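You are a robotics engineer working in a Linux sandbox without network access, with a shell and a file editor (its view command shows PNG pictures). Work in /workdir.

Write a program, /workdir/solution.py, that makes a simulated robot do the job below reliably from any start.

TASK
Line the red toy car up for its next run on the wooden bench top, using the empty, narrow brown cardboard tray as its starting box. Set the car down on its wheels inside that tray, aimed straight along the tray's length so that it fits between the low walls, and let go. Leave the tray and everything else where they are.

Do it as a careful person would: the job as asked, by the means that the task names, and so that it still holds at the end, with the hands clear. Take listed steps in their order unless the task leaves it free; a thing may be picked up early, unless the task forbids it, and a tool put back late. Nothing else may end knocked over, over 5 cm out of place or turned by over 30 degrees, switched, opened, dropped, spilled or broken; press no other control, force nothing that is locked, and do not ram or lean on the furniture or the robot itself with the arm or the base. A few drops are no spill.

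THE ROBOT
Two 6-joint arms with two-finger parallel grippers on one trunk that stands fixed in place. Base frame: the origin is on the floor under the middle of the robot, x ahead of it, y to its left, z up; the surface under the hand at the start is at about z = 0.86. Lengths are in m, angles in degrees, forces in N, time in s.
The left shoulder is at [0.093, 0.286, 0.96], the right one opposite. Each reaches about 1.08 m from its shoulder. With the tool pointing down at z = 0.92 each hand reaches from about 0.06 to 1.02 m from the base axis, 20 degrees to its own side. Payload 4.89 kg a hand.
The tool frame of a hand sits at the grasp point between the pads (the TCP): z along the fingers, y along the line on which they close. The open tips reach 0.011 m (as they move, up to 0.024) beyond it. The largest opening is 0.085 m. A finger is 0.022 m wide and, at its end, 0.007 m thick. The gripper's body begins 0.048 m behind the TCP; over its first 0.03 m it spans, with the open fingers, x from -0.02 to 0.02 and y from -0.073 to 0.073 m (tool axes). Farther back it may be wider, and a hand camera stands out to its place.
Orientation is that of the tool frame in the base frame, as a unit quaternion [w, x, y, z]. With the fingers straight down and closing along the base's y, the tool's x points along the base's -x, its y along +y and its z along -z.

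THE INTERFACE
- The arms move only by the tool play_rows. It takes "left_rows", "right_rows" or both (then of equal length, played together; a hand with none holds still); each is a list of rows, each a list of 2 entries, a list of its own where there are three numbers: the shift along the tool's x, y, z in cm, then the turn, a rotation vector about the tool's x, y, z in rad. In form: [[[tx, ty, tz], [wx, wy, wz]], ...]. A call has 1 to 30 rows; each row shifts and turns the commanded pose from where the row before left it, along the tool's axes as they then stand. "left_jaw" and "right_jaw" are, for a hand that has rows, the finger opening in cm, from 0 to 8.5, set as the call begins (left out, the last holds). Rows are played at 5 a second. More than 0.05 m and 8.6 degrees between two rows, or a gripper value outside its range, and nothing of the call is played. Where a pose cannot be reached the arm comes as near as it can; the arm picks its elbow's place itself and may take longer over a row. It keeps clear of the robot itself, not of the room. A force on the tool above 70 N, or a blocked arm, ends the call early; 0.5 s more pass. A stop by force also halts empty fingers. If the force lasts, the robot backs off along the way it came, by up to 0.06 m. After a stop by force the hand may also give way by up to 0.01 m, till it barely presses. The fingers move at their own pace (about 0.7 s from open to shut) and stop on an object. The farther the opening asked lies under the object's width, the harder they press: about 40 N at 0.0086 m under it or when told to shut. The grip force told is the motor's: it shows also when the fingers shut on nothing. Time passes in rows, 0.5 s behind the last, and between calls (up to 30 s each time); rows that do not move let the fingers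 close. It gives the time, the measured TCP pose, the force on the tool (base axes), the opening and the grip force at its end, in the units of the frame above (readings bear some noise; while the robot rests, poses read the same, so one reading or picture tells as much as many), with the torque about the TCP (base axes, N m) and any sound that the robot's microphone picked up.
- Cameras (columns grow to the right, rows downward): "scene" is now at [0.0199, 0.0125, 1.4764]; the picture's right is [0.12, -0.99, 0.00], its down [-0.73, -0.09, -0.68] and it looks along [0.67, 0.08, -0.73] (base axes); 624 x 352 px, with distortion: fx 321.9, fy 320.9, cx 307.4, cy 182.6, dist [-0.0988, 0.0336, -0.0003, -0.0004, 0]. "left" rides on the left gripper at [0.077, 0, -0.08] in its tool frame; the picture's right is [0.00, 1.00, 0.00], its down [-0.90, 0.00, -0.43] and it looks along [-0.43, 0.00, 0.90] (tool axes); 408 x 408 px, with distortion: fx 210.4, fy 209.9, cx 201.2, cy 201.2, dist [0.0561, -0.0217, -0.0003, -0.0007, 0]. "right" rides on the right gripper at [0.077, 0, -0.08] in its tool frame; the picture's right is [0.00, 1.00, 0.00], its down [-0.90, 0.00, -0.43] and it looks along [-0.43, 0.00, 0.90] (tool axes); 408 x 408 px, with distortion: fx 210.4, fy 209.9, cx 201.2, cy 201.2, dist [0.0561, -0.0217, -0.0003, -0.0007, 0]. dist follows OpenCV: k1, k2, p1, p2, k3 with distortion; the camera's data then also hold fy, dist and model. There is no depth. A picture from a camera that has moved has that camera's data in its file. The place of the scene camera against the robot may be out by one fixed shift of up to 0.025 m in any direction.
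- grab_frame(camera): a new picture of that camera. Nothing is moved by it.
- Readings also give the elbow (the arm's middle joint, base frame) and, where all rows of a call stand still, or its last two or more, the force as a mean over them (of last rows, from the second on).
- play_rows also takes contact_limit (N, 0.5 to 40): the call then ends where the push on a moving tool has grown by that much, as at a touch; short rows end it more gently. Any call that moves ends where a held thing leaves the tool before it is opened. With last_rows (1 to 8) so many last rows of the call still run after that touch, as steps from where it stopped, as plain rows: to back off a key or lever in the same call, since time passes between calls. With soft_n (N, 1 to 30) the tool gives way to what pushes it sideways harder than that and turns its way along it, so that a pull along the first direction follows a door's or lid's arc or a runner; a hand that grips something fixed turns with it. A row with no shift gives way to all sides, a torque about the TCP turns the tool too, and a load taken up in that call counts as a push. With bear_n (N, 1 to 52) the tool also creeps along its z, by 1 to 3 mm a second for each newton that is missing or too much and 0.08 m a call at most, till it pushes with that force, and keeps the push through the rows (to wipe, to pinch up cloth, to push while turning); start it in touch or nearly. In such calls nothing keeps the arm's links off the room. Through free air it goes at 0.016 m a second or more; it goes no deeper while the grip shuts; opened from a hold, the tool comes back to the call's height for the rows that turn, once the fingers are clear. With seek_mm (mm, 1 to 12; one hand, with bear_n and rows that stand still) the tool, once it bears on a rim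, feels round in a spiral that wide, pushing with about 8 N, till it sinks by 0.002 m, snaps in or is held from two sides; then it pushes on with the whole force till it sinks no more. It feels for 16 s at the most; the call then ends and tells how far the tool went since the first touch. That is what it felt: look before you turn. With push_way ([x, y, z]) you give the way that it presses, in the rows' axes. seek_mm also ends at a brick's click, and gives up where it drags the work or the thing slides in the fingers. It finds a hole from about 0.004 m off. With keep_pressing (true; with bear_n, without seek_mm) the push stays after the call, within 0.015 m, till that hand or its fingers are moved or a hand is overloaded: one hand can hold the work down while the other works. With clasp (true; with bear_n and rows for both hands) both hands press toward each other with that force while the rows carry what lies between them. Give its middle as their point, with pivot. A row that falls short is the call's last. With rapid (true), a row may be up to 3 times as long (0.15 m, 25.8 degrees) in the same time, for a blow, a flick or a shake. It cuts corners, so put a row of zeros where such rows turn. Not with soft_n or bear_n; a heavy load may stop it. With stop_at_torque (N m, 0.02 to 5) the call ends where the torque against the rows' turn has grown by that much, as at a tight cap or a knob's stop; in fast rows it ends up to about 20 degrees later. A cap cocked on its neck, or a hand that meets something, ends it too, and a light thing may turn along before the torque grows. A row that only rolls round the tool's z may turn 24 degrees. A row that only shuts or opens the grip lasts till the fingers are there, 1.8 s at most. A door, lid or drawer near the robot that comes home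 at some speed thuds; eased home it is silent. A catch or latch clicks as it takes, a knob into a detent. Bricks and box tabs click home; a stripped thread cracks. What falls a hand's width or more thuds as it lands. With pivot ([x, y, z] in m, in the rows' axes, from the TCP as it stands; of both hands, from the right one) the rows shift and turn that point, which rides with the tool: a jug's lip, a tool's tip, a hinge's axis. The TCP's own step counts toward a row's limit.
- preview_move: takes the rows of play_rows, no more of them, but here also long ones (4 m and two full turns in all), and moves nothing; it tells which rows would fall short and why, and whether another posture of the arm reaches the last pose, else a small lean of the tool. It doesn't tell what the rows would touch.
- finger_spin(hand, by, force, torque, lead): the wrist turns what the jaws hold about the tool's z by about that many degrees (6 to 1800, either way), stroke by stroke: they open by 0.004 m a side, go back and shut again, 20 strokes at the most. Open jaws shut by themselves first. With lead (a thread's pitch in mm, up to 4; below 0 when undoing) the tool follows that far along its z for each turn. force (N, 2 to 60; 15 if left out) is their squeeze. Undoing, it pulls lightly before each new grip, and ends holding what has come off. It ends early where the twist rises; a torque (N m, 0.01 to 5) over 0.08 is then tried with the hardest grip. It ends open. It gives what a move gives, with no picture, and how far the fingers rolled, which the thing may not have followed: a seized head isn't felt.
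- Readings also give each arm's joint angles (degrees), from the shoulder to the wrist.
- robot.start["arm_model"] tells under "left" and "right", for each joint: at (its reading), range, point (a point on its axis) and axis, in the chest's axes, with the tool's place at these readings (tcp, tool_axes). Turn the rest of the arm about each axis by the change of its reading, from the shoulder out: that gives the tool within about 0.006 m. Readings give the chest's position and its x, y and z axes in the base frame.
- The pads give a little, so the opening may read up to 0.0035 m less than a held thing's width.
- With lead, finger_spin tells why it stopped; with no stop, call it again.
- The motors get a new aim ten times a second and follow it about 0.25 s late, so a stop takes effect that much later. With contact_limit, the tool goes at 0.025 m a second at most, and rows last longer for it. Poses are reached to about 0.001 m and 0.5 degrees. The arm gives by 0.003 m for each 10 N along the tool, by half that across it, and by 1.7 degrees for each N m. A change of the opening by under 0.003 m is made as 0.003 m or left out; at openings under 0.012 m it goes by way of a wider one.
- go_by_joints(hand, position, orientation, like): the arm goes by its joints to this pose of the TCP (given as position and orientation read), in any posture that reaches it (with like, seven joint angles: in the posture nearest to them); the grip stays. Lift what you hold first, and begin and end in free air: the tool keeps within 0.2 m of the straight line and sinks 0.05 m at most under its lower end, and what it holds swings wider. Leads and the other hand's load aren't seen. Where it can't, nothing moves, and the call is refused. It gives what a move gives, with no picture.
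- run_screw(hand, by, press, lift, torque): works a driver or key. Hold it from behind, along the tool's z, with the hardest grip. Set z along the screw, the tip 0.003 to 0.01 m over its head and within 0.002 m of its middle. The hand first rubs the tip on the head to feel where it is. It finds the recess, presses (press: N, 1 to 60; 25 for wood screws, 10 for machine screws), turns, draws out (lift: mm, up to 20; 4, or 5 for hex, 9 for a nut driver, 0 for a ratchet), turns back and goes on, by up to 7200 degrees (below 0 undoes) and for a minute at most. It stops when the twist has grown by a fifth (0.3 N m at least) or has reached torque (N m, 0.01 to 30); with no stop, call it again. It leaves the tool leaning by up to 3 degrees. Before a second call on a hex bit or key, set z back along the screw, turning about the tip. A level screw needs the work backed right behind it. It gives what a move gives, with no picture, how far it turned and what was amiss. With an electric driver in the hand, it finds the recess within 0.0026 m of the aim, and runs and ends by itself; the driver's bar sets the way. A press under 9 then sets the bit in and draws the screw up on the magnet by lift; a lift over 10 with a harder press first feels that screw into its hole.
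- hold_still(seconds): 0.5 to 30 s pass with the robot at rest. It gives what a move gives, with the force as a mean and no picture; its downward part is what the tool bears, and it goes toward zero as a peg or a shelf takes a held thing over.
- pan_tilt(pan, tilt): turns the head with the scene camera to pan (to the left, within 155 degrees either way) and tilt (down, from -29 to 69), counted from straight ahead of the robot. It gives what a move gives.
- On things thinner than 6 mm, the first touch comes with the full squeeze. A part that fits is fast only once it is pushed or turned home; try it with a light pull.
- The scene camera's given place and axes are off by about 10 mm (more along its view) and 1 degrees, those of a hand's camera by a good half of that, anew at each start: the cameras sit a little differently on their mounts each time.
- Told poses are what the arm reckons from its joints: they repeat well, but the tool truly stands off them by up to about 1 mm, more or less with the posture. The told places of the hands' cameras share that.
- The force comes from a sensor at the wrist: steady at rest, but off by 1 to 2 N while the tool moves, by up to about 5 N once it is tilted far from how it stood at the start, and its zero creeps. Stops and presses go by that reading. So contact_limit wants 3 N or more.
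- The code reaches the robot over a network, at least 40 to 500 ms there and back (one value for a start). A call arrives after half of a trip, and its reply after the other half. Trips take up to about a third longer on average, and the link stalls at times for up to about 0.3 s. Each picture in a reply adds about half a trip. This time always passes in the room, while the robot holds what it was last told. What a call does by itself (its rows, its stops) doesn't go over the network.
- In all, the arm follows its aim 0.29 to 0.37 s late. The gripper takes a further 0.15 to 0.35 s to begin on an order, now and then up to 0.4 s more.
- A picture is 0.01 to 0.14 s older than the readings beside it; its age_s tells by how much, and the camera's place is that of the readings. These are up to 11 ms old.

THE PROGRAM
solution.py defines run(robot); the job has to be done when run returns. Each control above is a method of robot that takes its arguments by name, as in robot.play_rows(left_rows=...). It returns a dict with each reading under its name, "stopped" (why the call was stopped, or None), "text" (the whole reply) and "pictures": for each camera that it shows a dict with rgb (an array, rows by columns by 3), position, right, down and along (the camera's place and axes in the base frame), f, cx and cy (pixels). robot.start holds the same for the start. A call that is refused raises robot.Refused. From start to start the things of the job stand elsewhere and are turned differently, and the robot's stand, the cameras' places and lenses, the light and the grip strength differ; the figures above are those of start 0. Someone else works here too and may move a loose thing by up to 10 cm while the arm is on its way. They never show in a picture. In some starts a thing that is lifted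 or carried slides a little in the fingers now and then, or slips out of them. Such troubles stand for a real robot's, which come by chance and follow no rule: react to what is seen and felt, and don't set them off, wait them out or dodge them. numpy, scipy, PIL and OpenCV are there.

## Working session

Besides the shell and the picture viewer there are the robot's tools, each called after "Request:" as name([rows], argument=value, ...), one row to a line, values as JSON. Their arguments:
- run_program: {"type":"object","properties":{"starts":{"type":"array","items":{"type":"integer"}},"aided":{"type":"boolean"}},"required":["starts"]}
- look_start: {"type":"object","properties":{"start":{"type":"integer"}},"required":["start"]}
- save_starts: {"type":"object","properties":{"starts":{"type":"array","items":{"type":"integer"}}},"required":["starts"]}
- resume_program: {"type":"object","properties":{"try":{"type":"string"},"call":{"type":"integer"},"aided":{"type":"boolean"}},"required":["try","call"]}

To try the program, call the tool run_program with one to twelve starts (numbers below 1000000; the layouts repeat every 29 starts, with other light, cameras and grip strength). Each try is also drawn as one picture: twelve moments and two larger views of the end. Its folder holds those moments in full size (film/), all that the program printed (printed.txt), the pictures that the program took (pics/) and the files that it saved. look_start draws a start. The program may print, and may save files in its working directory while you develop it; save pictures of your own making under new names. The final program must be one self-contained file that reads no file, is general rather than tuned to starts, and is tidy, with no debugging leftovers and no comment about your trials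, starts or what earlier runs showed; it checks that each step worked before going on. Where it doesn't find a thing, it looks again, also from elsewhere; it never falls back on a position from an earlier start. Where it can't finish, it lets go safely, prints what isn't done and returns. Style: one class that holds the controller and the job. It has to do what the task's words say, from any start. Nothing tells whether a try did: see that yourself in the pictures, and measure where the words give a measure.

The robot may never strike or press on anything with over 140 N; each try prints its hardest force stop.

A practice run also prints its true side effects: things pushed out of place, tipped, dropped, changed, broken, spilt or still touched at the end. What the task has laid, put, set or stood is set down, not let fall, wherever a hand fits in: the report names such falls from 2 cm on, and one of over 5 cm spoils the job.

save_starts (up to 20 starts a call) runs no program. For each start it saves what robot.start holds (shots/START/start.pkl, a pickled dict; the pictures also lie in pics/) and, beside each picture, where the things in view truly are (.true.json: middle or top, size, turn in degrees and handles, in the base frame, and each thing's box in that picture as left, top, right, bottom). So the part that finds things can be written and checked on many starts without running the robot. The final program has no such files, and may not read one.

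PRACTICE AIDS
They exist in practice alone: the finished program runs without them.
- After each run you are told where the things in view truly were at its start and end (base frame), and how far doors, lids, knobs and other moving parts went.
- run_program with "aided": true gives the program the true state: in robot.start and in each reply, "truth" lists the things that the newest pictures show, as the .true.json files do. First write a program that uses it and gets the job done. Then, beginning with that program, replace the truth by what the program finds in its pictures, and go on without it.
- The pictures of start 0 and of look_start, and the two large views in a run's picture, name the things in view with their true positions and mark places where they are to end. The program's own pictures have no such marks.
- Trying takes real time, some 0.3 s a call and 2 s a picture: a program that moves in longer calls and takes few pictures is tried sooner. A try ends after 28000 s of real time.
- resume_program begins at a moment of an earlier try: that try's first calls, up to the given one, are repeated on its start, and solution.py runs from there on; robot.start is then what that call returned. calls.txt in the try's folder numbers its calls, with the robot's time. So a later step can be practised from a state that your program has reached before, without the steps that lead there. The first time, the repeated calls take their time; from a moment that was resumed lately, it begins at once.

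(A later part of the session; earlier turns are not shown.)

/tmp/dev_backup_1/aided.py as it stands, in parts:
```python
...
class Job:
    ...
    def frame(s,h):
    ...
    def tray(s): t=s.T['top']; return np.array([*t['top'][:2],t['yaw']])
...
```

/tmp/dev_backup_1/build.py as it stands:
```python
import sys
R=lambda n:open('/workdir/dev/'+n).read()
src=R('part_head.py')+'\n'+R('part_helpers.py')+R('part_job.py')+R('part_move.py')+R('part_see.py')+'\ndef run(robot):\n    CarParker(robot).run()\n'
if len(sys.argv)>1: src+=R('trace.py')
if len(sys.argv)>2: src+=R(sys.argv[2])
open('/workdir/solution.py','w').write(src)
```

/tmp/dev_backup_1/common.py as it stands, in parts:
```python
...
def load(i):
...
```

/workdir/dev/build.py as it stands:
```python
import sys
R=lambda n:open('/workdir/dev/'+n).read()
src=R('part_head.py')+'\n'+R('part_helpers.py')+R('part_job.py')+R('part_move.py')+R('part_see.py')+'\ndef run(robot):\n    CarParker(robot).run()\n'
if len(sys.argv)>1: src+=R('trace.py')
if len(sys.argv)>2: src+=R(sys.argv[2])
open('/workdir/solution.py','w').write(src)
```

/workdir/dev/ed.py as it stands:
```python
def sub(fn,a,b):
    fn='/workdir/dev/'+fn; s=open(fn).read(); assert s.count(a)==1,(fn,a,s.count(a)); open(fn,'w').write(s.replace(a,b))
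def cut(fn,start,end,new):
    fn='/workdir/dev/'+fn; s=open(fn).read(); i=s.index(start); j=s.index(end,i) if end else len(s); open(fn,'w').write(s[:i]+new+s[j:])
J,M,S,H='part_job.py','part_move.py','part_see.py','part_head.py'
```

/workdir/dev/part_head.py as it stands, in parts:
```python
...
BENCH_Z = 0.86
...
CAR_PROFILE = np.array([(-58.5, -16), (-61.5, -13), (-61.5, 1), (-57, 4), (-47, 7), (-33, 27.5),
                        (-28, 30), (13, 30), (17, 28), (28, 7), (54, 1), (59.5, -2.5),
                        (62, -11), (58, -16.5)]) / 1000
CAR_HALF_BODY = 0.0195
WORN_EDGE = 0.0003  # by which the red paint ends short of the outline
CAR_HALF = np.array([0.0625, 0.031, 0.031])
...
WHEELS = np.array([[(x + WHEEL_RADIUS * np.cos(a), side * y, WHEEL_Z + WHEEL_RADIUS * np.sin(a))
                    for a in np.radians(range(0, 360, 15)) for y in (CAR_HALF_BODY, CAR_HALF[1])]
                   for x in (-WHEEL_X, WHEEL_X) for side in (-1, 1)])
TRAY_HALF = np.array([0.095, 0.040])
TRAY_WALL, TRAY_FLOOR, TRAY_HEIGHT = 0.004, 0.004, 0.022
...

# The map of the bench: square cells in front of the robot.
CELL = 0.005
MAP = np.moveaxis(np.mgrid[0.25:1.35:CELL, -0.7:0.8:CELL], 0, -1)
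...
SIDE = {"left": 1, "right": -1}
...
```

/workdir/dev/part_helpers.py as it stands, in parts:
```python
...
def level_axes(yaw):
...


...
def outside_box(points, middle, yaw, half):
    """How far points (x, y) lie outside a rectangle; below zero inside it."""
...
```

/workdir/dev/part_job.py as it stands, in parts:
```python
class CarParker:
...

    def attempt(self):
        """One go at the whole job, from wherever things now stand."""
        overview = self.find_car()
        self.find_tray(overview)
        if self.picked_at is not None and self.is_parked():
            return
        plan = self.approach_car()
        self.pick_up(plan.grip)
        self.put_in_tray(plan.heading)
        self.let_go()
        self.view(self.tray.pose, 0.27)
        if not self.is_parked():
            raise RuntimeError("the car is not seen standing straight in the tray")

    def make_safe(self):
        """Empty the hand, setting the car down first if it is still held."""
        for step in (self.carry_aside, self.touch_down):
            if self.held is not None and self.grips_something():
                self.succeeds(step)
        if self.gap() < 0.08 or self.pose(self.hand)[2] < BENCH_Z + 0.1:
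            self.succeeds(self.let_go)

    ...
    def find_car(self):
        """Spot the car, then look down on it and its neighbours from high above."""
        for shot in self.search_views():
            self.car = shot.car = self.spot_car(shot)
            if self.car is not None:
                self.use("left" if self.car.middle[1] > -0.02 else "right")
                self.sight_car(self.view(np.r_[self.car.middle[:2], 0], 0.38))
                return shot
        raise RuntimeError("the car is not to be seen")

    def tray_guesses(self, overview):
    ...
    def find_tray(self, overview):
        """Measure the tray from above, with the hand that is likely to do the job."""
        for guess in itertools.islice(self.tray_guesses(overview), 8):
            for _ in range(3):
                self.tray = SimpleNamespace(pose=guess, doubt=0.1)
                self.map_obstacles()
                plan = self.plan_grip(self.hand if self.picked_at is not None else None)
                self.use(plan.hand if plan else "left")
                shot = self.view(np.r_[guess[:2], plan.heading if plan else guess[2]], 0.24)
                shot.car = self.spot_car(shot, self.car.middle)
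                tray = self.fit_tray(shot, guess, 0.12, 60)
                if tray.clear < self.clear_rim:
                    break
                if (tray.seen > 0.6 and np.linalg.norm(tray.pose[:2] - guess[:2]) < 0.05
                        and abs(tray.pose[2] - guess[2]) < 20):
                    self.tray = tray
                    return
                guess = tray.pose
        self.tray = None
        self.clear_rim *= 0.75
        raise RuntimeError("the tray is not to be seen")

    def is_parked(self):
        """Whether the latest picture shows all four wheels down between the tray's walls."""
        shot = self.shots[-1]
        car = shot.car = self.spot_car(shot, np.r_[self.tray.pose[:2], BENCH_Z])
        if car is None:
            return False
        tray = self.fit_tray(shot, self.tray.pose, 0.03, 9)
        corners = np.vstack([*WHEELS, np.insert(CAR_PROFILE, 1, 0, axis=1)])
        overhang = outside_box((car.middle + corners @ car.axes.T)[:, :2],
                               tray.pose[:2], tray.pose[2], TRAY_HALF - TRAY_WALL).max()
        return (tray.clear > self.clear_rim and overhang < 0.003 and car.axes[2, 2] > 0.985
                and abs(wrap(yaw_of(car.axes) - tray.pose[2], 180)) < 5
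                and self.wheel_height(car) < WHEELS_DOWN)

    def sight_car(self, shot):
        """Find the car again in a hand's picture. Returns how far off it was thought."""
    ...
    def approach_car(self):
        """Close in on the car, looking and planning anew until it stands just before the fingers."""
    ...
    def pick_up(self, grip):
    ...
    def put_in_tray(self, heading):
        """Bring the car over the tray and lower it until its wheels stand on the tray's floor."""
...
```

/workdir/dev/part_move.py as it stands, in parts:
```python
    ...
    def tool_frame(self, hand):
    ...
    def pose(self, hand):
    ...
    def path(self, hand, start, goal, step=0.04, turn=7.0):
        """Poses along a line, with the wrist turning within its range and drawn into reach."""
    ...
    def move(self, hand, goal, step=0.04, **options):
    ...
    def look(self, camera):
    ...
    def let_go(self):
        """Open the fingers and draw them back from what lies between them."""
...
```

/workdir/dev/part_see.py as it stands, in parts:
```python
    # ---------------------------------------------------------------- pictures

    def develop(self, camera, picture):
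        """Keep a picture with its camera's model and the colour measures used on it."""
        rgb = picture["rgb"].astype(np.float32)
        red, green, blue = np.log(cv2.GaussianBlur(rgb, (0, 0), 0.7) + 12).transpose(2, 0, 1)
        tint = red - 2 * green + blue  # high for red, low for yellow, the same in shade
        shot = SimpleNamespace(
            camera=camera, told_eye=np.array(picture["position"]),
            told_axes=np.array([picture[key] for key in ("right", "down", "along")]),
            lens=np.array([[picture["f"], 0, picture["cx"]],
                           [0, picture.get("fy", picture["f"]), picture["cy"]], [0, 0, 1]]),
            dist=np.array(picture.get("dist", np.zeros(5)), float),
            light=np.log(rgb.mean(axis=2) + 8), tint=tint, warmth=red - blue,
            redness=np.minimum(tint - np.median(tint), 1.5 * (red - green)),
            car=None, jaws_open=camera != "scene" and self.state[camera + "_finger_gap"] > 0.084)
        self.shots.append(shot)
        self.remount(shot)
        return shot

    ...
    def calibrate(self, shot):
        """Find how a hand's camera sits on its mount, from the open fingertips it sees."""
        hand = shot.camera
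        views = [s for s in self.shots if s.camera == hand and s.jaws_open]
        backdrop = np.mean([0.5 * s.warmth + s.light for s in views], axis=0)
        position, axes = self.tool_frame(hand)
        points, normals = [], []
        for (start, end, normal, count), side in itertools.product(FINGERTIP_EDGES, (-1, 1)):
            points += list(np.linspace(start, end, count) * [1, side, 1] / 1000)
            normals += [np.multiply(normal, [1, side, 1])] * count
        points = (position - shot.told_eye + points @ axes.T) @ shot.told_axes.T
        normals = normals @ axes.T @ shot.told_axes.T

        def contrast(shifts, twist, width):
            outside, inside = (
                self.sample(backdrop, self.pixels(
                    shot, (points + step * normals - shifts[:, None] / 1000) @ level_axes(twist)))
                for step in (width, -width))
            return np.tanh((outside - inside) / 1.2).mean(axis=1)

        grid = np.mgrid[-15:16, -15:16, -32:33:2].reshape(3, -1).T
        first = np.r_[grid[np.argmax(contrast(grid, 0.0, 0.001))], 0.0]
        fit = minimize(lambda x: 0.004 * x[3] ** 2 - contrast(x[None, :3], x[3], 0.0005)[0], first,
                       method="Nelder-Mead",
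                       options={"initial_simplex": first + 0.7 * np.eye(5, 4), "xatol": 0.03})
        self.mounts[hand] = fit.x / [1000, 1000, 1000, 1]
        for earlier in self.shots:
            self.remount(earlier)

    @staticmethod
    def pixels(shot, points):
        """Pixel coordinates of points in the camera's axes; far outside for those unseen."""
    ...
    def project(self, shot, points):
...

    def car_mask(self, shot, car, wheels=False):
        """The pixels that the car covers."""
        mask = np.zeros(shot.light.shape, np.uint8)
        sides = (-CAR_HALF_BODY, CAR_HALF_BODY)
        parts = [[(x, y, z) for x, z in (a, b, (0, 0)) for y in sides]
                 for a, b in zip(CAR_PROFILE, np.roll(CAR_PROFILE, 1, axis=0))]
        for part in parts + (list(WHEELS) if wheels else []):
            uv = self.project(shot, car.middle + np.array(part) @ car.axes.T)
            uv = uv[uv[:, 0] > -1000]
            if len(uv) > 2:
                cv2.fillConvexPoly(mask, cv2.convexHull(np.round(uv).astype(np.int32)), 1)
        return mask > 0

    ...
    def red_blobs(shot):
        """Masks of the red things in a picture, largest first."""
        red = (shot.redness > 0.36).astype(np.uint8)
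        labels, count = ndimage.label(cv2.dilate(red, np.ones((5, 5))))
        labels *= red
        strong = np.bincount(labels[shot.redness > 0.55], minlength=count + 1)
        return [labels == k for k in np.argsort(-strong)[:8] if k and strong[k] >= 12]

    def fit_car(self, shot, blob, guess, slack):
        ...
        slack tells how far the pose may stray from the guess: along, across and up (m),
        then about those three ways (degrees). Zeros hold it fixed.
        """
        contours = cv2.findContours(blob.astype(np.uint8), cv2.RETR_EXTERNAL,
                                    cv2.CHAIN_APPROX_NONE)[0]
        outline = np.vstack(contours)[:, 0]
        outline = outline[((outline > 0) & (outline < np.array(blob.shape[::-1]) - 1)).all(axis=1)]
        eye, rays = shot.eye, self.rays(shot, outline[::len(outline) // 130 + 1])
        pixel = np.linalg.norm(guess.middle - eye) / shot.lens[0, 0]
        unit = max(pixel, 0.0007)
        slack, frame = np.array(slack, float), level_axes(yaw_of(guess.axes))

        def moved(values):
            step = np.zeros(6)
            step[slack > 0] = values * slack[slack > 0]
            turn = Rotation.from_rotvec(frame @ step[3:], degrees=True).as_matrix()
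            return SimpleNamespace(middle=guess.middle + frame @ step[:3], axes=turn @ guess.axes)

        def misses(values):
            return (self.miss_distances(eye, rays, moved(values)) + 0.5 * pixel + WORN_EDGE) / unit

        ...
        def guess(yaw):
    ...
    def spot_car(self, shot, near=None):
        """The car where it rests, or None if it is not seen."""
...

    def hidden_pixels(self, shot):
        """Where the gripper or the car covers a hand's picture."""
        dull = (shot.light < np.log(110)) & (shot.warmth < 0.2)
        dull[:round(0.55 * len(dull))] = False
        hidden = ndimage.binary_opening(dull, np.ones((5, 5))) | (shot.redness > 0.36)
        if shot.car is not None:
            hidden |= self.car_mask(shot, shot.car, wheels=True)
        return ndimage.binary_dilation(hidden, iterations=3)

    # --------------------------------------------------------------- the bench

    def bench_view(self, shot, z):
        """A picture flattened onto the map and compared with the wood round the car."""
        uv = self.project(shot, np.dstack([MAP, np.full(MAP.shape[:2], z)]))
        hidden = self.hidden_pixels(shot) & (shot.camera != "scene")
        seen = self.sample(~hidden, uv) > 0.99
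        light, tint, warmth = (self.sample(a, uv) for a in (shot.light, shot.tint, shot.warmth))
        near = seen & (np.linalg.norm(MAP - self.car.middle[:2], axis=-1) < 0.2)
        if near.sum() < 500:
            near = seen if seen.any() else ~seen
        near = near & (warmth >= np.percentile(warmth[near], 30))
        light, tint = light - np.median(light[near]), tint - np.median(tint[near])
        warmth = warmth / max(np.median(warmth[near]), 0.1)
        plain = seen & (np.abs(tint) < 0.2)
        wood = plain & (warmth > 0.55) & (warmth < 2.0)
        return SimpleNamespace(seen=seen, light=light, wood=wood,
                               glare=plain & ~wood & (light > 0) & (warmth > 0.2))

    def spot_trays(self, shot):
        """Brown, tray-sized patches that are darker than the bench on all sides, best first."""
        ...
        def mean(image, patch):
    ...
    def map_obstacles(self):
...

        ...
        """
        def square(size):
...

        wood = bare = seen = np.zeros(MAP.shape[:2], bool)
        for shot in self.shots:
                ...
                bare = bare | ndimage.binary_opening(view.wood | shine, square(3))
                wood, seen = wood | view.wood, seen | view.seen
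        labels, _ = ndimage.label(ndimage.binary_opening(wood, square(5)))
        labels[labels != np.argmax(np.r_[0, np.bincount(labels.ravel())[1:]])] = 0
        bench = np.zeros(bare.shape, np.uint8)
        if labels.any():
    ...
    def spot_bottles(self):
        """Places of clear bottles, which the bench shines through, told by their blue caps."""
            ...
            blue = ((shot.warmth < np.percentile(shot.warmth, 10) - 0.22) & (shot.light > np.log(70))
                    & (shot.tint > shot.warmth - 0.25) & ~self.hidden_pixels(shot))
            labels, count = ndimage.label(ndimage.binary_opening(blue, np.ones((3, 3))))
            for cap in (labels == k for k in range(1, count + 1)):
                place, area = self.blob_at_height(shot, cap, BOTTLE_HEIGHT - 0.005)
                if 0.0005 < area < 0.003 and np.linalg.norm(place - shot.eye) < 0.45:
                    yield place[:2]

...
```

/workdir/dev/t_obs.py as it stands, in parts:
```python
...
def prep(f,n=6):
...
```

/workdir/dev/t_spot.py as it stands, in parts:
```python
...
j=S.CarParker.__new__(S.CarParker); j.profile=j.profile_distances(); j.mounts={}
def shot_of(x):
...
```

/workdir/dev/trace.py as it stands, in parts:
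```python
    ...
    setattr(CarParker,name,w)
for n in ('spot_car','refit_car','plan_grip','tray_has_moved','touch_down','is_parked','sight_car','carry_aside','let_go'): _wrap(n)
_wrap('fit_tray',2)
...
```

```bash
cd /workdir/dev && cp -r /workdir/dev /tmp/dev_backup_2 && python3 - <<'E'
from ed import *
# red mask
sub(S,'''        """Masks of the red things in a picture, largest first."""''','''        """Masks of the red things in a picture, without the red glow in the shade beside them."""''')
sub(S,'''        return [labels == k for k in np.argsort(-strong)[:8] if k and strong[k] >= 12]
''','''        blobs = [labels == k for k in np.argsort(-strong)[:8] if k and strong[k] >= 12]
        return [blob & (shot.light > np.percentile(shot.light[blob], 60) - 1.0) for blob in blobs]
''')
sub(S,'''        pixel = np.linalg.norm(guess.middle - eye) / shot.lens[0, 0]
        unit = max(pixel, 0.0007)
''','''        unit = max(np.linalg.norm(guess.middle - eye) / shot.lens[0, 0], 0.0007)
''')
sub(S,'+ 0.5 * pixel + WORN_EDGE) / unit','+ WORN_EDGE) / unit')
sub(H,'WORN_EDGE = 0.0003 ','WORN_EDGE = 0.0005 ')
# convex parts as a mask
cut(S,'    def car_mask','    @staticmethod\n    def red_blobs','''    def car_mask(self, shot, car, wheels=False):
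        """The pixels that the car covers."""
        sides = (-CAR_HALF_BODY, CAR_HALF_BODY)
        parts = [[(x, y, z) for x, z in (a, b, (0, 0)) for y in sides]
                 for a, b in zip(CAR_PROFILE, np.roll(CAR_PROFILE, 1, axis=0))]
        return self.silhouette(shot, car.middle, car.axes, parts + (list(WHEELS) if wheels else []))

''')
sub(S,'''    @staticmethod
    def rays(''','''    def silhouette(self, shot, origin, axes, parts):
        """The pixels covered by convex parts, each given by its corners in a frame."""
        mask = np.zeros(shot.light.shape, np.uint8)
        for part in parts:
            uv = self.project(shot, origin + np.array(part) @ axes.T)
            uv = uv[uv[:, 0] > -1000]
            if len(uv) > 2:
                cv2.fillConvexPoly(mask, cv2.convexHull(np.round(uv).astype(np.int32)), 1)
        return mask > 0

    @staticmethod
    def rays(''')
sub(S,'''        self.shots.append(shot)
''','''        shot.tool = self.tool_frame(camera) if camera in SIDE else None
        self.shots.append(shot)
''')
sub(S,'''        position, axes = self.tool_frame(hand)
        points, normals''','''        position, axes = shot.tool
        points, normals''')
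cut(S,'    def hidden_pixels','    # ---------------------------------------------------------------','''    def hidden_pixels(self, shot):
        """Where the gripper or the car covers a hand's picture."""
        dull = (shot.light < np.log(110)) & (shot.warmth < 0.2)
        dull[:round(0.55 * len(dull))] = False
        hidden = ndimage.binary_opening(dull | (shot.redness > 0.36), np.ones((5, 5)))
        if shot.jaws_open:
            hidden |= self.silhouette(shot, *shot.tool, OPEN_GRIPPER)
        if shot.car is not None:
            hidden |= self.car_mask(shot, shot.car, wheels=True)
        return ndimage.binary_dilation(hidden, iterations=3)

''')
sub(H,'''
# The map of the bench''','''# The open gripper in the tool's frame: two pads, the links behind them, and the body.
OPEN_GRIPPER = np.array([
    [(x, side * y, z) for z, half, ys in ends for x in (-half, half) for y in ys] for side in (-1, 1)
    for ends in (((11, 11, (42, 51)), (-28, 11, (42, 60))), ((-18, 18, (42, 62)), (-55, 20, (18, 75))),
                 ((-47, 20, (0, 60)), (-78, 40, (0, 60))))]) / 1000

# The map of the bench''')
E
python3 build.py; cat > /tmp/gm.py <<'E'
import sys; sys.path.insert(0,'/workdir/dev')
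from t_spot import *
X=[x for x in D if x['cam']!='scene'][::70][:8]; ims=[]
for x in X:
    sh=shot_of(x); im=x['pic']['rgb'][...,::-1].copy()
    m=j.silhouette(sh,*sh.tool,S.OPEN_GRIPPER); cv2.drawContours(im,cv2.findContours(m.astype(np.uint8),cv2.RETR_LIST,1)[0],-1,(0,255,0),1); ims.append(im[190:])
cv2.imwrite('/tmp/show.png',np.vstack([np.hstack(ims[:4]),np.hstack(ims[4:])]))
E
python3 /tmp/gm.py
```

```text
(no output)
```

View /tmp/show.png

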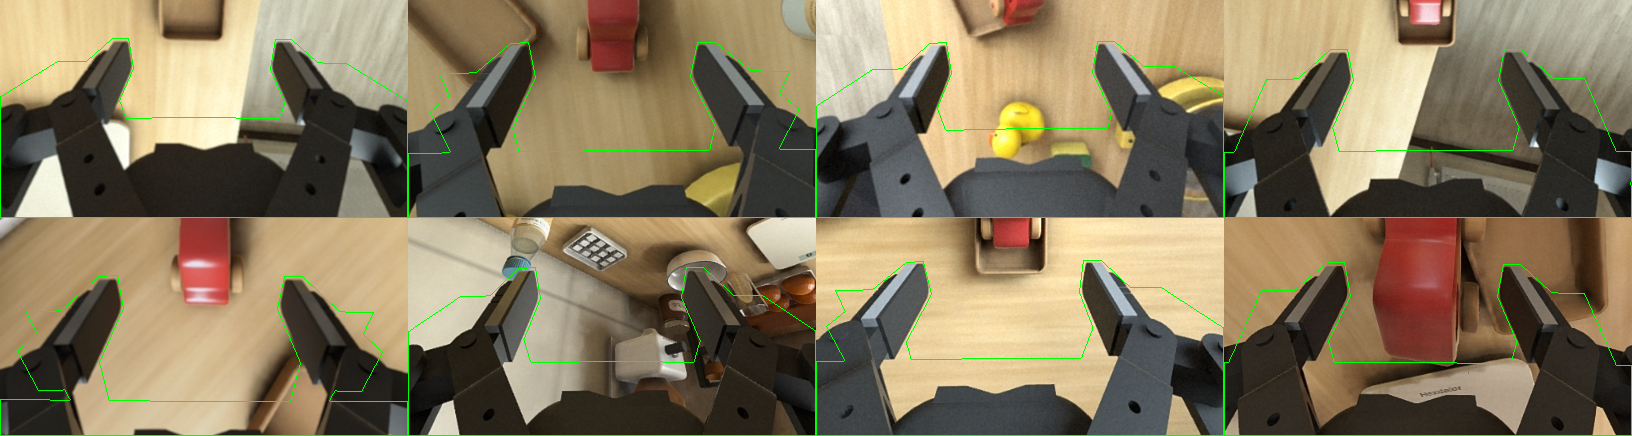

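```bash
cd /workdir/dev && python3 - <<'E'
from ed import *
cut(H,'# The open gripper','\n# The map of the bench','''# The open gripper in the tool's frame: pads, links and body, each between two rectangles.
OPEN_GRIPPER = np.array([
    [(x, side * y, z) for z, half, *ys in part for x in (-half, half) for y in ys]
    for part in ([(11, 11, 42, 51), (-28, 11, 42, 56)], [(-26, 16, 42, 68), (-48, 19, 24, 58)],
                 [(-55, 20, 0, 52), (-68, 30, 0, 36)]) for side in (-1, 1)]) / 1000
''')
sub(S,'''        return SimpleNamespace(seen=seen, light=light, wood=wood,
''','''        return SimpleNamespace(seen=seen, light=light, wood=wood,
                               bright_wood=wood & (warmth * np.exp(light) > 0.65),
''')
sub(S,'wood = bare = seen = np.zeros','wood = bright = bare = seen = np.zeros')
sub(S,'''                wood, seen = wood | view.wood, seen | view.seen
        labels, _ = ndimage.label(ndimage.binary_opening(wood, square(5)))
''','''                wood, bright, seen = wood | view.wood, bright | view.bright_wood, seen | view.seen
        labels, _ = ndimage.label(ndimage.binary_opening(bright, square(5)))
''')
cut(J,'    def attempt','    def make_safe','''    def attempt(self):
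        """One go at the whole job, from wherever things now stand."""
        self.find_tray(self.find_car())
        plan = self.approach_car()
        self.pick_up(plan.grip)
        self.put_in_tray(plan.heading)
        self.let_go()
        if not any(self.shows_parked(self.view(self.tray.pose, far)) for far in (0.27, 0.22, 0.33)):
            raise RuntimeError("the car is not seen standing straight in the tray")

''')
sub(J,'''    def is_parked(self):
        """Whether the latest picture shows all four wheels down between the tray's walls."""
        shot = self.shots[-1]
''','''    def shows_parked(self, shot):
        """Whether a picture shows all four wheels down between the tray's walls."""
''')
sub(J,'''                if tray.clear < self.clear_rim:
                    break
                if (tray.seen > 0.6 and''','''                if tray.clear < self.clear_rim or not self.is_brown(tray):
                    break
                if (tray.seen > 0.3 and''')
sub(S,'''    def hidden_pixels''','''    def is_brown(self, tray):
        view = self.bench_view(tray.shot, BENCH_Z + TRAY_HEIGHT)
        inside = view.seen & (outside_box(MAP, tray.pose[:2], tray.pose[2], TRAY_HALF) < 0)
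        return view.wood[inside].sum() > 0.35 * inside.sum()

    def hidden_pixels''')
E
sed -i "s/'is_parked'/'shows_parked'/" trace.py
python3 build.py; python3 /tmp/gm.py; cp /tmp/show.png /tmp/show1.png
export OMP_NUM_THREADS=1 OPENBLAS_NUM_THREADS=1; python3 t_spot.py pass > /tmp/o.txt &
python3 t_plan.py ../runs/014_start5[89] ../runs/014_start6[1-7] ../runs/011_start{50,54,69,49} ../runs/013_start{73,93,51,55}; wait; tail -22 /tmp/o.txt
```

```text
start58 left 2 [ 0.881  0.127  0.906 59.     0.     0.   ] 48 t 0.13 0.05
start59 left 4 [ 0.847  0.014  0.906 72.     0.     0.   ] 134 t 0.13 0.05
start61 left 2 [  0.849   0.071   0.906 248.      0.      0.   ] -135 t 0.13 0.06
start62 left 4 [0.919 0.185 0.906 4.    0.    0.   ] 47 t 0.13 0.05
start63 left 12 [  0.868   0.014   0.907 334.      5.      0.   ] 261 t 0.13 0.05
start65 left 4 [0.812 0.06  0.906 3.    0.    0.   ] 313 t 0.12 0.05
start66 left 4 [ 0.842  0.07   0.906 14.     0.     0.   ] 73 t 0.13 0.05
start67 right 24 [  0.932  -0.037   0.908 168.    -20.      0.   ] 196 t 0.13 0.04
start50 left 2 [  0.786   0.099   0.906 263.      0.      0.   ] -120 t 0.14 0.05
start54 left 4 [   0.82     0.059    0.906 -180.       0.       0.   ] -128 t 0.13 0.06
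start69 right 27 [  0.947  -0.097   0.908 349.     15.      0.   ] 66 t 0.13 0.06
start49 right 16 [  0.904  -0.09    0.906 329.      0.      5.   ] -69 t 0.13 0.07
start73 right 75 [   0.967   -0.103    0.908 -106.     -20.      15.   ] -110 t 0.14 0.14
start93 left 48 [  0.97   -0.017   0.908 197.    -45.      0.   ] 205 t 0.13 0.05
start51 left 54 [  0.935  -0.016   0.908  91.    -25.    -10.   ] 144 t 0.13 0.05
start55 left 56 [  0.931  -0.021   0.905  53.      0.    -20.   ] 340 t 0.13 0.07
009_start34 9 none
1 010_start44 11 [ 3.3 -6.2  1.9  4.4 16.8  0. ] true tilt 20 ov 0.90
1 010_start44 12 [ 5.  -2.4  7.7 20.  77.1  0. ] true tilt 20 ov 0.85
1 010_start44 16 [ 5.6 -0.4  0.1 13.  22.3  0. ] true tilt 13 ov 0.90
1 010_start44 17 [ 1.4 -9.5  0.6 13.  14.1  1. ] true tilt 13 ov 0.79
1 010_start44 18 [ 1.4 -5.8  0.3 13.  55.7  0. ] true tilt 13 ov 0.75
1 010_start45 10 [ 2.3  2.9  0.5 12.  40.2  0. ] true tilt 12 ov 0.88
1 010_start45 11 [ 1.8  5.3  0.8 12.  33.1  0. ] true tilt 12 ov 0.91
1 010_start47 11 [ 1.7  1.7  0.8 10.6 44.8  0. ] true tilt 25 ov 0.84
1 010_start48 10 [ 4.4 -3.2  2.6 11.  62.2  1. ] true tilt 11 ov 0.71
1 010_start48 11 [ 0.8 -9.   2.7 11.  70.4  1. ] true tilt 11 ov 0.73
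1 010_start48 12 [ 3.  -2.4  0.3 11.  79.9  0. ] true tilt 11 ov 0.69
1 014_start62 18 [ 4.  -2.   1.1 12.  21.7  0. ] true tilt 12 ov 0.90
1 014_start62 19 [ 3.4  0.3  1.1 12.  56.1  0. ] true tilt 12 ov 0.89
1 014_start62 20 [ 3.6 -1.   3.  12.  25.6  0. ] true tilt 12 ov 0.91
1 014_start62 21 [ 3.2 -1.3  3.6 12.  28.9  0. ] true tilt 12 ov 0.91
bench 135 xy [2.1 6.1] z [0. 0. 0.] yaw [0.6 2.6] cost [24.8 43.8 71.6] flips 104.0
tray 108 xy [1.6 4.6] z [-4.9  0.4  3. ] yaw [0.5 2.8] cost [18.6 41.7 76.6] flips 16.0
```

View /tmp/map.png

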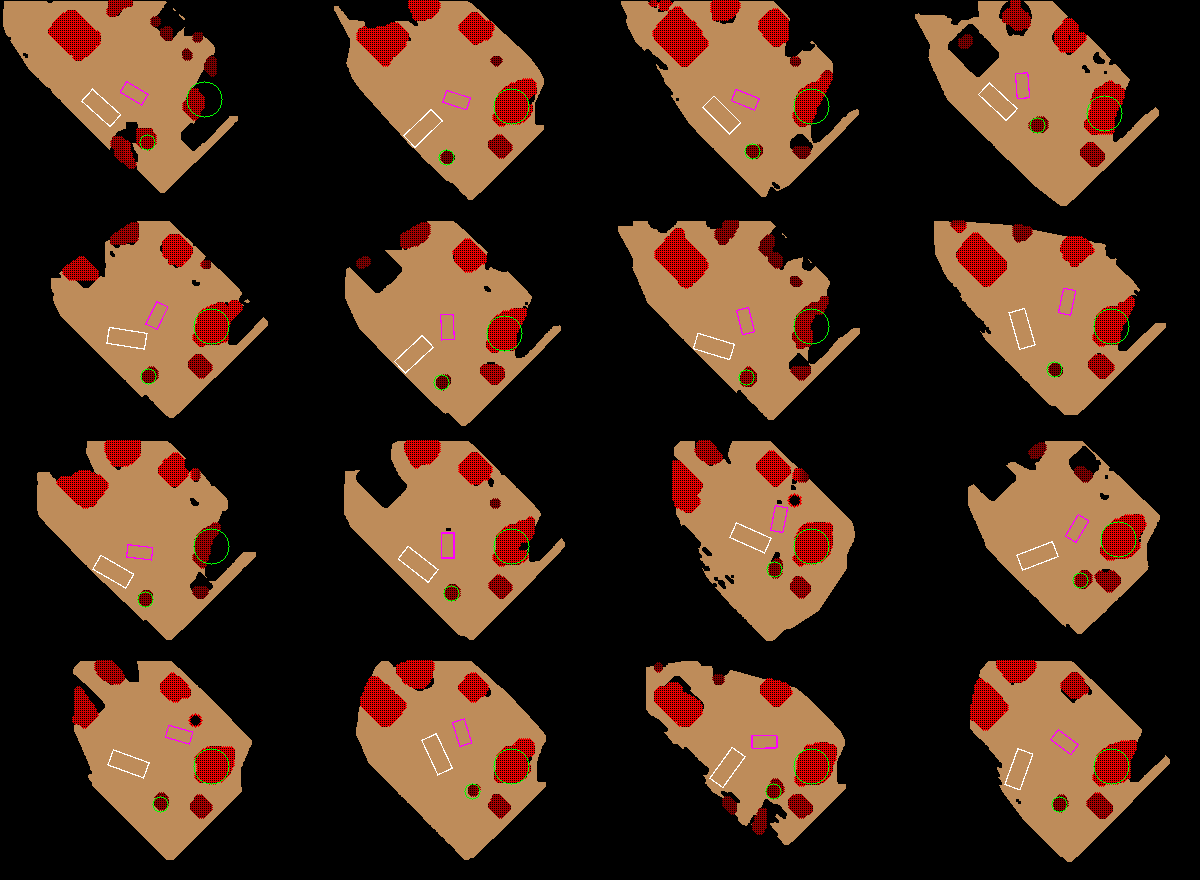

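```bash
cd /workdir/dev && cat > /tmp/bt.py <<'E'
import sys; sys.path.insert(0,'/workdir/dev')
from t_obs import *
ims=[]
for f in sys.argv[1:]:
    j=prep(f,5); B=np.array(j.T['egg boiler lid']['centre'][:2])+[0.232,0.08]
    print(f[-7:],'car dist %.2f'%np.linalg.norm(B-j.car.middle[:2]),[np.round((p-B)*1000) for p in j.spot_bottles()])
    for k,sh in enumerate(j.shots):
        if not sh.jaws_open: continue
        uv=j.project(sh,np.r_[B,1.017][None])[0]
        if uv.min()<0 or uv.max()>407: continue
        u,v=uv.astype(int); h=j.hidden_pixels(sh)
        print('    ',k,uv.round(),'dist %.2f'%np.linalg.norm(sh.eye-np.r_[B,1.017]),'eye z %.2f'%sh.eye[2],'hidden',h[v,u],'warm %.2f vs %.2f'%(sh.warmth[v,u],np.percentile(sh.warmth,10)),'light %.0f'%np.exp(sh.light[v,u]))
        im=cv2.copyMakeBorder(sh.rgb[...,::-1],50,50,50,50,0)[v:v+100,u:u+100]; ims.append(cv2.resize(im,None,fx=1.5,fy=1.5))
while len(ims)%8: ims.append(0*ims[0])
cv2.imwrite('/tmp/show.png',np.vstack([np.hstack(ims[i:i+8]) for i in range(0,len(ims),8)]))
E
python3 /tmp/bt.py ../runs/014_start67 ../runs/011_start{69,49} ../runs/013_start{73,93,51,55,102} ../runs/012_start{44,60,64}
```

```text
start67 car dist 0.18 []
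     3 [ 85. 259.] dist 0.38 eye z 1.18 hidden True warm -0.29 vs 0.09 light 144
start69 car dist 0.13 [array([-1.,  5.]), array([-1.,  5.]), array([-7.,  8.])]
     1 [241. 402.] dist 0.69 eye z 1.27 hidden True warm 0.17 vs 0.10 light 33
     3 [161. 244.] dist 0.33 eye z 1.20 hidden False warm -0.47 vs 0.06 light 147
     4 [161. 244.] dist 0.33 eye z 1.20 hidden False warm -0.48 vs 0.06 light 140
     6 [133. 310.] dist 0.27 eye z 1.12 hidden False warm -0.41 vs 0.08 light 156
start49 car dist 0.22 []
     1 [210. 400.] dist 0.70 eye z 1.28 hidden True warm 0.07 vs 0.05 light 38
     3 [108. 298.] dist 0.42 eye z 1.21 hidden True warm -0.41 vs 0.11 light 94
     4 [108. 298.] dist 0.42 eye z 1.21 hidden True warm -0.43 vs 0.11 light 82
     6 [200. 389.] dist 0.35 eye z 1.13 hidden True warm 0.13 vs 0.07 light 36
start73 car dist 0.11 [array([2., 3.]), array([-0.,  2.])]
     1 [230. 399.] dist 0.67 eye z 1.27 hidden True warm 0.13 vs 0.12 light 38
     3 [152. 243.] dist 0.33 eye z 1.19 hidden False warm -0.44 vs 0.11 light 141
     5 [348. 245.] dist 0.21 eye z 1.15 hidden False warm -0.45 vs 0.00 light 138
start93 car dist 0.18 []
     0 [  4. 399.] dist 0.83 eye z 1.28 hidden True warm -0.10 vs -0.05 light 32
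     3 [105. 267.] dist 0.42 eye z 1.20 hidden True warm 0.05 vs 0.03 light 118
start51 car dist 0.19 []
     1 [217. 389.] dist 0.66 eye z 1.28 hidden True warm 0.11 vs 0.07 light 40
     3 [114. 252.] dist 0.37 eye z 1.19 hidden True warm 0.44 vs 0.11 light 104
start55 car dist 0.19 []
     1 [197. 398.] dist 0.64 eye z 1.26 hidden True warm -0.16 vs 0.21 light 83
     3 [ 94. 261.] dist 0.39 eye z 1.19 hidden True warm -0.06 vs 0.01 light 86
tart102 car dist 0.11 [array([-9.,  1.]), array([2., 1.])]
     0 [ 20. 399.] dist 0.77 eye z 1.26 hidden True warm -0.14 vs -0.00 light 70
     3 [147. 257.] dist 0.37 eye z 1.19 hidden False warm -0.54 vs 0.04 light 143
     5 [361. 217.] dist 0.22 eye z 1.15 hidden False warm -0.57 vs -0.14 light 122
start44 car dist 0.11 [array([-11.,   5.]), array([-4.,  5.])]
     1 [236. 393.] dist 0.65 eye z 1.27 hidden False warm -0.43 vs 0.03 light 193
     3 [145. 252.] dist 0.33 eye z 1.18 hidden False warm -0.49 vs 0.01 light 176
     5 [353. 247.] dist 0.23 eye z 1.14 hidden False warm -0.50 vs -0.02 light 167
start60 car dist 0.14 []
     3 [145. 262.] dist 0.35 eye z 1.18 hidden True warm -0.43 vs 0.12 light 117
start64 car dist 0.18 [array([-15.,   6.])]
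     0 [  4. 389.] dist 0.82 eye z 1.29 hidden True warm 0.08 vs 0.18 light 42
     3 [ 97. 236.] dist 0.41 eye z 1.17 hidden False warm -0.30 vs 0.22 light 142
```

View /tmp/show.png

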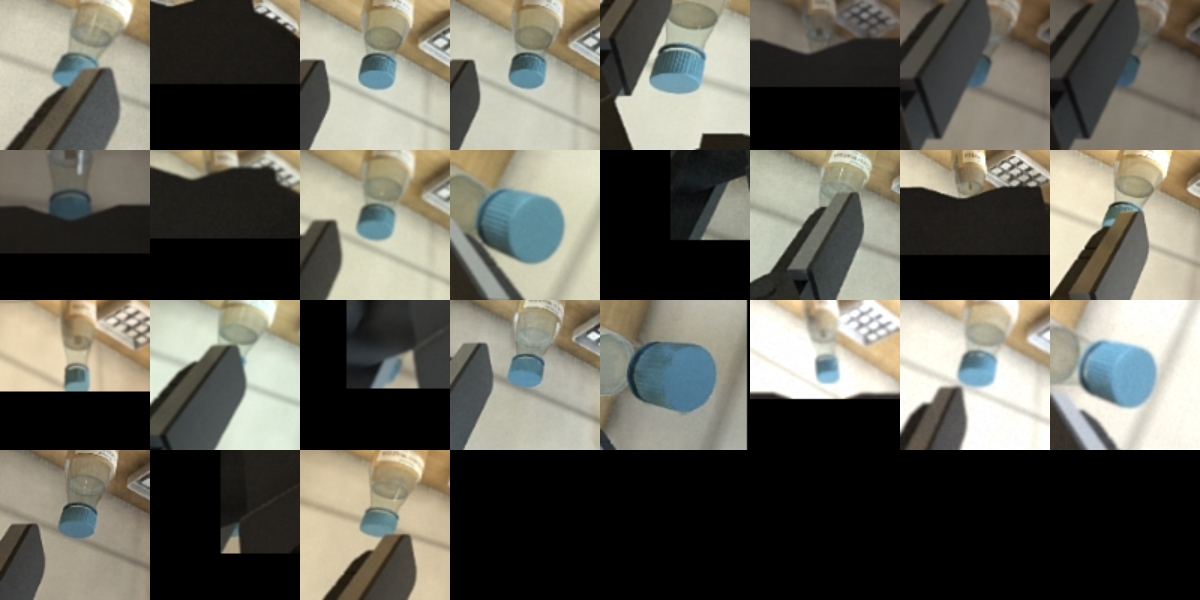

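```bash
cd /workdir/dev && python3 - <<'E'
from ed import *
sub(S,'''                    & (shot.tint > shot.warmth - 0.25) & ~self.hidden_pixels(shot))
''','''                    & (shot.tint > shot.warmth - 0.25)
                    & ~self.silhouette(shot, *shot.tool, OPEN_GRIPPER))
''')
sub(S,'np.linalg.norm(place - shot.eye) < 0.45','np.linalg.norm(place - shot.eye) < 0.5')
sub(J,'''                self.sight_car(self.view(np.r_[self.car.middle[:2], 0], 0.38))
''','''                self.sight_car(self.view(np.r_[self.car.middle[:2], 0], 0.38))
                self.move(self.hand, self.pose(self.hand) + [0, 0, 0, 0, 20, 0])
                self.look(self.hand)
''')
sub(J,'''"""Spot the car, then look down on it and its neighbours from high above."""''','''"""Spot the car, then look at it from high above, and past it at its neighbours."""''')
E
python3 build.py; cat > /tmp/bt2.py <<'E'
import sys; sys.path.insert(0,'/workdir/dev')
from t_spot import *
B={}
for x in D:
    if 'egg boiler lid' in x['T']: B[x['run']]=np.array(x['T']['egg boiler lid']['centre'][:2])+[0.232,0.08]
good=0;ims=[]
for x in D:
    if x['cam']=='scene' or x['run'] not in B: continue
    sh=shot_of(x)
    for p in j.spot_bottles():
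        e=np.linalg.norm(p-B[x['run']])
        if e<0.03: good+=1
        else:
            uv=j.project(sh,np.r_[p,1.017][None])[0]; print(x['run'],x['i'],p.round(2),round(e,2),uv.round())
            u,v=uv.astype(int); ims.append(cv2.copyMakeBorder(x['pic']['rgb'][...,::-1],50,50,50,50,0)[v:v+100,u:u+100])
print(good)
if ims:
    while len(ims)%12: ims.append(0*ims[0])
    cv2.imwrite('/tmp/show.png',np.vstack([np.hstack(ims[i:i+12]) for i in range(0,len(ims),12)]))
E
python3 /tmp/bt2.py | tail -30
cat > /tmp/br.py <<'E'
import sys; sys.path.insert(0,'/workdir/dev')
from t_spot import *
R=[];F=[]
for x in D:
    if x['cam']=='scene' or 'egg tray' not in x['T']: continue
    sh=shot_of(x); t=x['T']['egg tray']; pose=np.r_[t['centre'][:2],t['yaw']]
    uv=j.project(sh,np.array([t['centre']]))[0]
    if np.abs(uv-[200,165]).max()>60: continue
    c=x['T'].get('toy car'); j.car=N(middle=np.array(c['centre']) if c else np.array([0.9,0,0.89]),axes=S.level_axes(c['yaw'] if c else 0)); sh.car=j.car if c else None
    v=j.bench_view(sh,0.882); ins=v.seen&(S.outside_box(S.MAP,pose[:2],pose[2],S.TRAY_HALF)<0)
    R.append(v.wood[ins].mean())
    if R[-1]<0.6: print(x['run'],x['i'],round(R[-1],2))
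print(len(R),np.percentile(R,[0,5,50]))
for x in D:
    if x['run']=='014_start59' and x['cam']!='scene' and 'kitchen scale' in x['T'] and 'toy car' not in x['T']:
        sh=shot_of(x); j.car=N(middle=np.array([0.707,0.18,0.89])); v=j.bench_view(sh,0.882)
        ins=v.seen&(S.outside_box(S.MAP,np.array([1.0568,0.344]),134,S.TRAY_HALF)<0); print('false',x['i'],v.wood[ins].mean())
E
python3 /tmp/br.py
```

```text
011_start52 1 [ 1.  -0.1] 0.07 [ 14. 239.]
011_start52 2 [ 1.  -0.1] 0.07 [ 14. 239.]
55
187 [0.6 0.8 1. ]
```

```bash
cd /workdir/dev && cat > /tmp/br2.py <<'E'
import sys; sys.path.insert(0,'/workdir/dev')
from t_spot import *
for x in D:
    if x['run']=='014_start59' and x['cam']!='scene' and 25<x['i']<62:
        sh=shot_of(x); j.car=N(middle=np.array([0.707,0.18,0.89]))
        uv=j.project(sh,np.array([[1.0568,0.344,0.88]]))[0]
        if np.abs(uv-[200,165]).max()>120: continue
        v=j.bench_view(sh,0.882)
        ins=v.seen&(S.outside_box(S.MAP,np.array([1.0568,0.344]),134,S.TRAY_HALF)<0); print('false',x['i'],v.wood[ins].mean().round(2)); im=x['pic']['rgb']
a=[x for x in D if x['run']=='011_start52' and x['i']==1][0]['pic']['rgb']
cv2.imwrite('/tmp/show.png',np.hstack([a,im])[...,::-1])
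E
python3 /tmp/br2.py; grep -vE "^ +pic|refit_car|sight_car" ../runs/014_start58/trace.txt | cut -c1-120 | sed -n 7,40p; grep -B3 -A14 "SHIFT" ../runs/014_start65/trace.txt | grep -E "SHIFT|fit_tray|moved"| cut -c1-120; grep -B3 "is_parked" ../runs/014_start65/trace.txt | head -4 | cut -c1-120
```

```text
false 31 0.13
false 36 0.13
false 44 0.0
false 46 0.13
false 49 0.13
false 50 0.16
false 59 0.16
  22.2 spot_car() None
  22.2 fit_tray(0.12, 60) tray[ 1.1071  0.4364 45.    ] sc 0.960 merit 0.28 seen 1.00 clear 0.29
  22.2 plan_grip() plan left cost 36 [  0.881   0.126   0.906 239.139   0.      0.   ] -> 335
  29.1 spot_car() None
  29.1 fit_tray(0.12, 60) tray[  0.5199  -0.3945 137.25  ] sc 0.970 merit 0.26 seen 0.89 clear 0.30
  37.3 plan_grip() plan left cost 27 [ 0.879  0.122  0.908 59.139 15.     0.   ] -> 20
  44.5 spot_car() car[0.8844 0.1277 0.891 ] yaw -118.0 tilt 0.0 cost 17 ov 0.86
  44.5 fit_tray(0.12, 60) tray[ 1.1119  0.4402 46.25  ] sc 1.020 merit 0.24 seen 0.59 clear 0.41
  44.5 plan_grip() plan left cost 150 [ 0.881  0.126  0.906 59.139  0.     0.   ] -> 46
  49.0 spot_car() None
  49.0 fit_tray(0.12, 60) tray[ 1.113  0.439 45.25 ] sc 1.020 merit 0.30 seen 1.00 clear 0.30
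  49.0 plan_grip() plan left cost 36 [  0.881   0.126   0.906 239.139   0.      0.   ] -> 335
  56.0 spot_car() None
  56.0 fit_tray(0.12, 60) tray[  0.518   -0.3948 136.75  ] sc 1.015 merit 0.26 seen 0.90 clear 0.30
  61.9 plan_grip() plan left cost 36 [  0.883   0.13    0.908  59.139 -10.      0.   ] -> 355
  66.7 spot_car() None
  66.7 fit_tray(0.12, 60) tray[  0.5438  -0.2622 135.25  ] sc 1.000 merit 0.19 seen 1.00 clear 0.19
  66.7 plan_grip() plan left cost 333 [ 0.881  0.126  0.906 69.139  0.     0.   ] -> 340
  71.5 spot_car() None
  71.5 fit_tray(0.12, 60) tray[  0.4616  -0.1559 135.    ] sc 1.005 merit 0.26 seen 1.00 clear 0.26
  76.0 plan_grip() plan left cost 2 [ 0.881  0.126  0.906 59.139  0.     0.   ] -> 50
  80.7 spot_car() car[0.8819 0.1274 0.8918] yaw 60.3 tilt 0.0 cost 34 ov 0.76
  80.7 fit_tray(0.12, 60) tray[ 0.8081  0.2912 49.    ] sc 1.005 merit 0.67 seen 1.00 clear 0.67
  80.7 plan_grip() plan left cost -12 [ 0.881  0.126  0.906 59.139  0.     0.   ] -> 49
  84.2 spot_car() car[0.8818 0.1271 0.891 ] yaw 59.4 tilt 0.0 cost 28 ov 0.84
  84.2 plan_grip() plan left cost -12 [ 0.882  0.127  0.906 59.432  0.     0.   ] -> 49
  86.8 spot_car() car[0.8809 0.1269 0.891 ] yaw 59.7 tilt 0.0 cost 40 ov 0.83
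  96.0 fit_tray(0.012, 3) tray[ 0.8083  0.2913 49.    ] sc 1.005 merit 0.67 seen 1.00 clear 0.67
SHIFT TRAY
 103.3 fit_tray(0.012, 3) tray[ 0.7537  0.2417 33.5764] sc 1.010 merit 0.03 seen 0.34 clear 0.10
 103.3 fit_tray(0.13, 45) tray[ 0.7809  0.3176 45.5764] sc 1.020 merit 0.28 seen 0.63 clear 0.45
 112.0 carry_aside() None
 116.9 STOP stopped in row 19 (left hand): the force on the tool changed by as much as was asked; the 
 116.9 touch_down() None
  27.2 fit_tray(0.012, 3) tray[  0.6754   0.2291 132.75  ] sc 0.990 merit 0.90 seen 1.00 clear 0.90
SHIFT TRAY
  33.9 fit_tray(0.012, 3) tray[  0.6014   0.2466 144.2973] sc 1.040 merit 0.02 seen 0.29 clear 0.08
  33.9 fit_tray(0.13, 45) tray[  0.6751   0.2296 132.7973] sc 0.985 merit 0.34 seen 0.38 clear 0.89
       pic 16 left TRUE toy car [0.676, 0.228, 0.895] -47.0 0 TRUE egg tray [0.676, 0.228, 0.864] 133.0 
  57.6 spot_car() car[0.6779 0.2288 0.9023] yaw 133.1 tilt 16.6 cost 32 ov 0.85
  57.6 fit_tray(0.03, 9) tray[  0.6768   0.2284 132.7973] sc 0.995 merit 0.47 seen 0.50 clear 0.93
  57.6 is_parked() False
```

View /tmp/show.png

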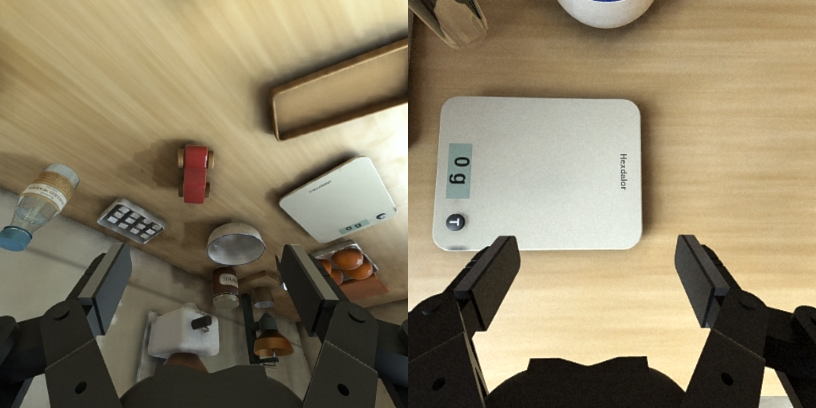

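```bash
cd /workdir/dev && cat > t_guess.py <<'E'
from t_spot import *
np.set_printoptions(precision=2,suppress=True)
runs={}
for x in D: runs.setdefault(x['run'],[]).append(x)
seen=set()
for r,X in runs.items():
    s=r.split('start')[1]
    if s in seen: continue
    seen.add(s)
    T={}
    for x in X[::-1]: T.update(x['T'])
    t=T['egg tray']; j.car=N(middle=np.array(T['toy car']['centre']),axes=S.level_axes(T['toy car']['yaw']))
    out=[]
    for x in X[:2]:
        sh=shot_of(x); sh.car=j.spot_car(sh); G=j.spot_trays(sh)
        e=[np.linalg.norm(p[:2]-t['centre'][:2]) for m,p in G]
        k=[i for i,v in enumerate(e) if v<0.07]
        out.append(f"{x['cam'][:2]} true {'--  ' if not k else '%.2f'%G[k[0]][0]} #{k[0] if k else '-'} false {max([m for (m,p),v in zip(G,e) if v>=0.07] or [0]):.2f}")
    print(s,' | '.join(out))
E
python3 t_guess.py; python3 - <<'E'
import pickle,cv2,numpy as np
d=pickle.load(open('/workdir/runs/014_start58/log.pkl','rb'))
a=d['log'][0]['pic']['rgb']; b=d['log'][1]['pic']['rgb']
cv2.imwrite('/tmp/show.png',np.hstack([cv2.resize(a,None,fx=1.5,fy=1.5),cv2.resize(b,(528,528))])[...,::-1])
E
```

```text
29 sc true 0.74 #0 false 0.46 | le true 0.79 #0 false 0.00
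30 sc true 0.64 #0 false 0.22 | le true 0.82 #0 false 0.19
31 sc true 0.83 #0 false 0.54 | ri true 0.90 #0 false 0.19
32 sc true 0.65 #0 false 0.43 | le true 0.81 #0 false 0.27
33 sc true 0.69 #0 false 0.43 | le true 0.76 #0 false 0.00
34 sc true 0.69 #0 false 0.30 | le true 0.65 #0 false 0.00
35 sc true 0.51 #0 false 0.44 | ri true 0.83 #0 false 0.22
36 sc true 0.63 #0 false 0.46 | le true 0.82 #0 false 0.00
37 sc true 0.73 #0 false 0.32 | le true 0.69 #0 false 0.12
38 sc true 0.83 #0 false 0.60 | ri true 0.91 #0 false 0.00
39 sc true 0.76 #0 false 0.31 | le true 0.67 #0 false 0.00
40 sc true 0.79 #0 false 0.29 | ri true 0.83 #0 false 0.17
41 sc true 0.72 #0 false 0.38 | ri true 0.80 #0 false 0.15
42 sc true 0.76 #0 false 0.42 | le true 0.80 #0 false 0.14
43 sc true 0.77 #0 false 0.32 | ri true 0.81 #0 false 0.37
44 sc true 0.77 #0 false 0.21 | ri true 0.81 #0 false 0.00
45 sc true 0.79 #0 false 0.37 | le true 0.85 #0 false 0.25
46 sc true 0.82 #0 false 0.39 | le true 0.81 #0 false 0.22
47 sc true 0.93 #0 false 0.35 | ri true 0.80 #0 false 0.00
48 sc true 0.65 #0 false 0.39 | le true 0.59 #0 false 0.00
49 sc true 0.79 #0 false 0.35 | ri true 0.62 #0 false 0.23
50 sc true 0.62 #0 false 0.27 | le true 0.58 #0 false 0.27
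51 sc true 0.54 #0 false 0.38 | ri true --   #- false 0.22
52 sc true 0.78 #0 false 0.25 | le true 0.49 #0 false 0.27
53 sc true 0.81 #0 false 0.23 | ri true 0.46 #0 false 0.19
54 sc true 0.82 #0 false 0.39 | le true 0.82 #0 false 0.21
60 sc true 0.81 #0 false 0.48 | ri true --   #- false 0.21
64 sc true 0.65 #0 false 0.40 | le true 0.75 #0 false 0.50
69 sc true 0.76 #0 false 0.39 | ri true 0.68 #0 false 0.39
55 sc true 0.78 #0 false 0.37 | le true --   #- false 0.25
56 sc true 0.71 #0 false 0.34 | le true 0.64 #0 false 0.27
57 sc true 0.64 #0 false 0.20 | ri true --   #- false 0.23
102 sc true 0.75 #0 false 0.42 | ri true 0.25 #0 false 0.21
73 sc true 0.79 #0 false 0.47 | ri true --   #- false 0.18
84 sc true 0.85 #0 false 0.65 | le true 0.30 #1 false 0.31
93 sc true 0.71 #0 false 0.43 | le true 0.88 #0 false 0.44
58 sc true 0.34 #2 false 0.41 | le true 0.65 #0 false 0.17
59 sc true 0.66 #0 false 0.25 | le true 0.60 #0 false 0.20
61 sc true 0.71 #0 false 0.38 | le true 0.84 #0 false 0.23
62 sc true 0.65 #0 false 0.41 | le true 0.90 #0 false 0.31
63 sc true 0.65 #0 false 0.32 | le true 0.80 #0 false 0.16
65 sc true 0.58 #0 false 0.35 | le true 0.46 #0 false 0.32
66 sc true 0.68 #0 false 0.39 | le true 0.62 #0 false 0.24
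67 sc true 0.85 #0 false 0.60 | le true 0.20 #2 false 0.22
```

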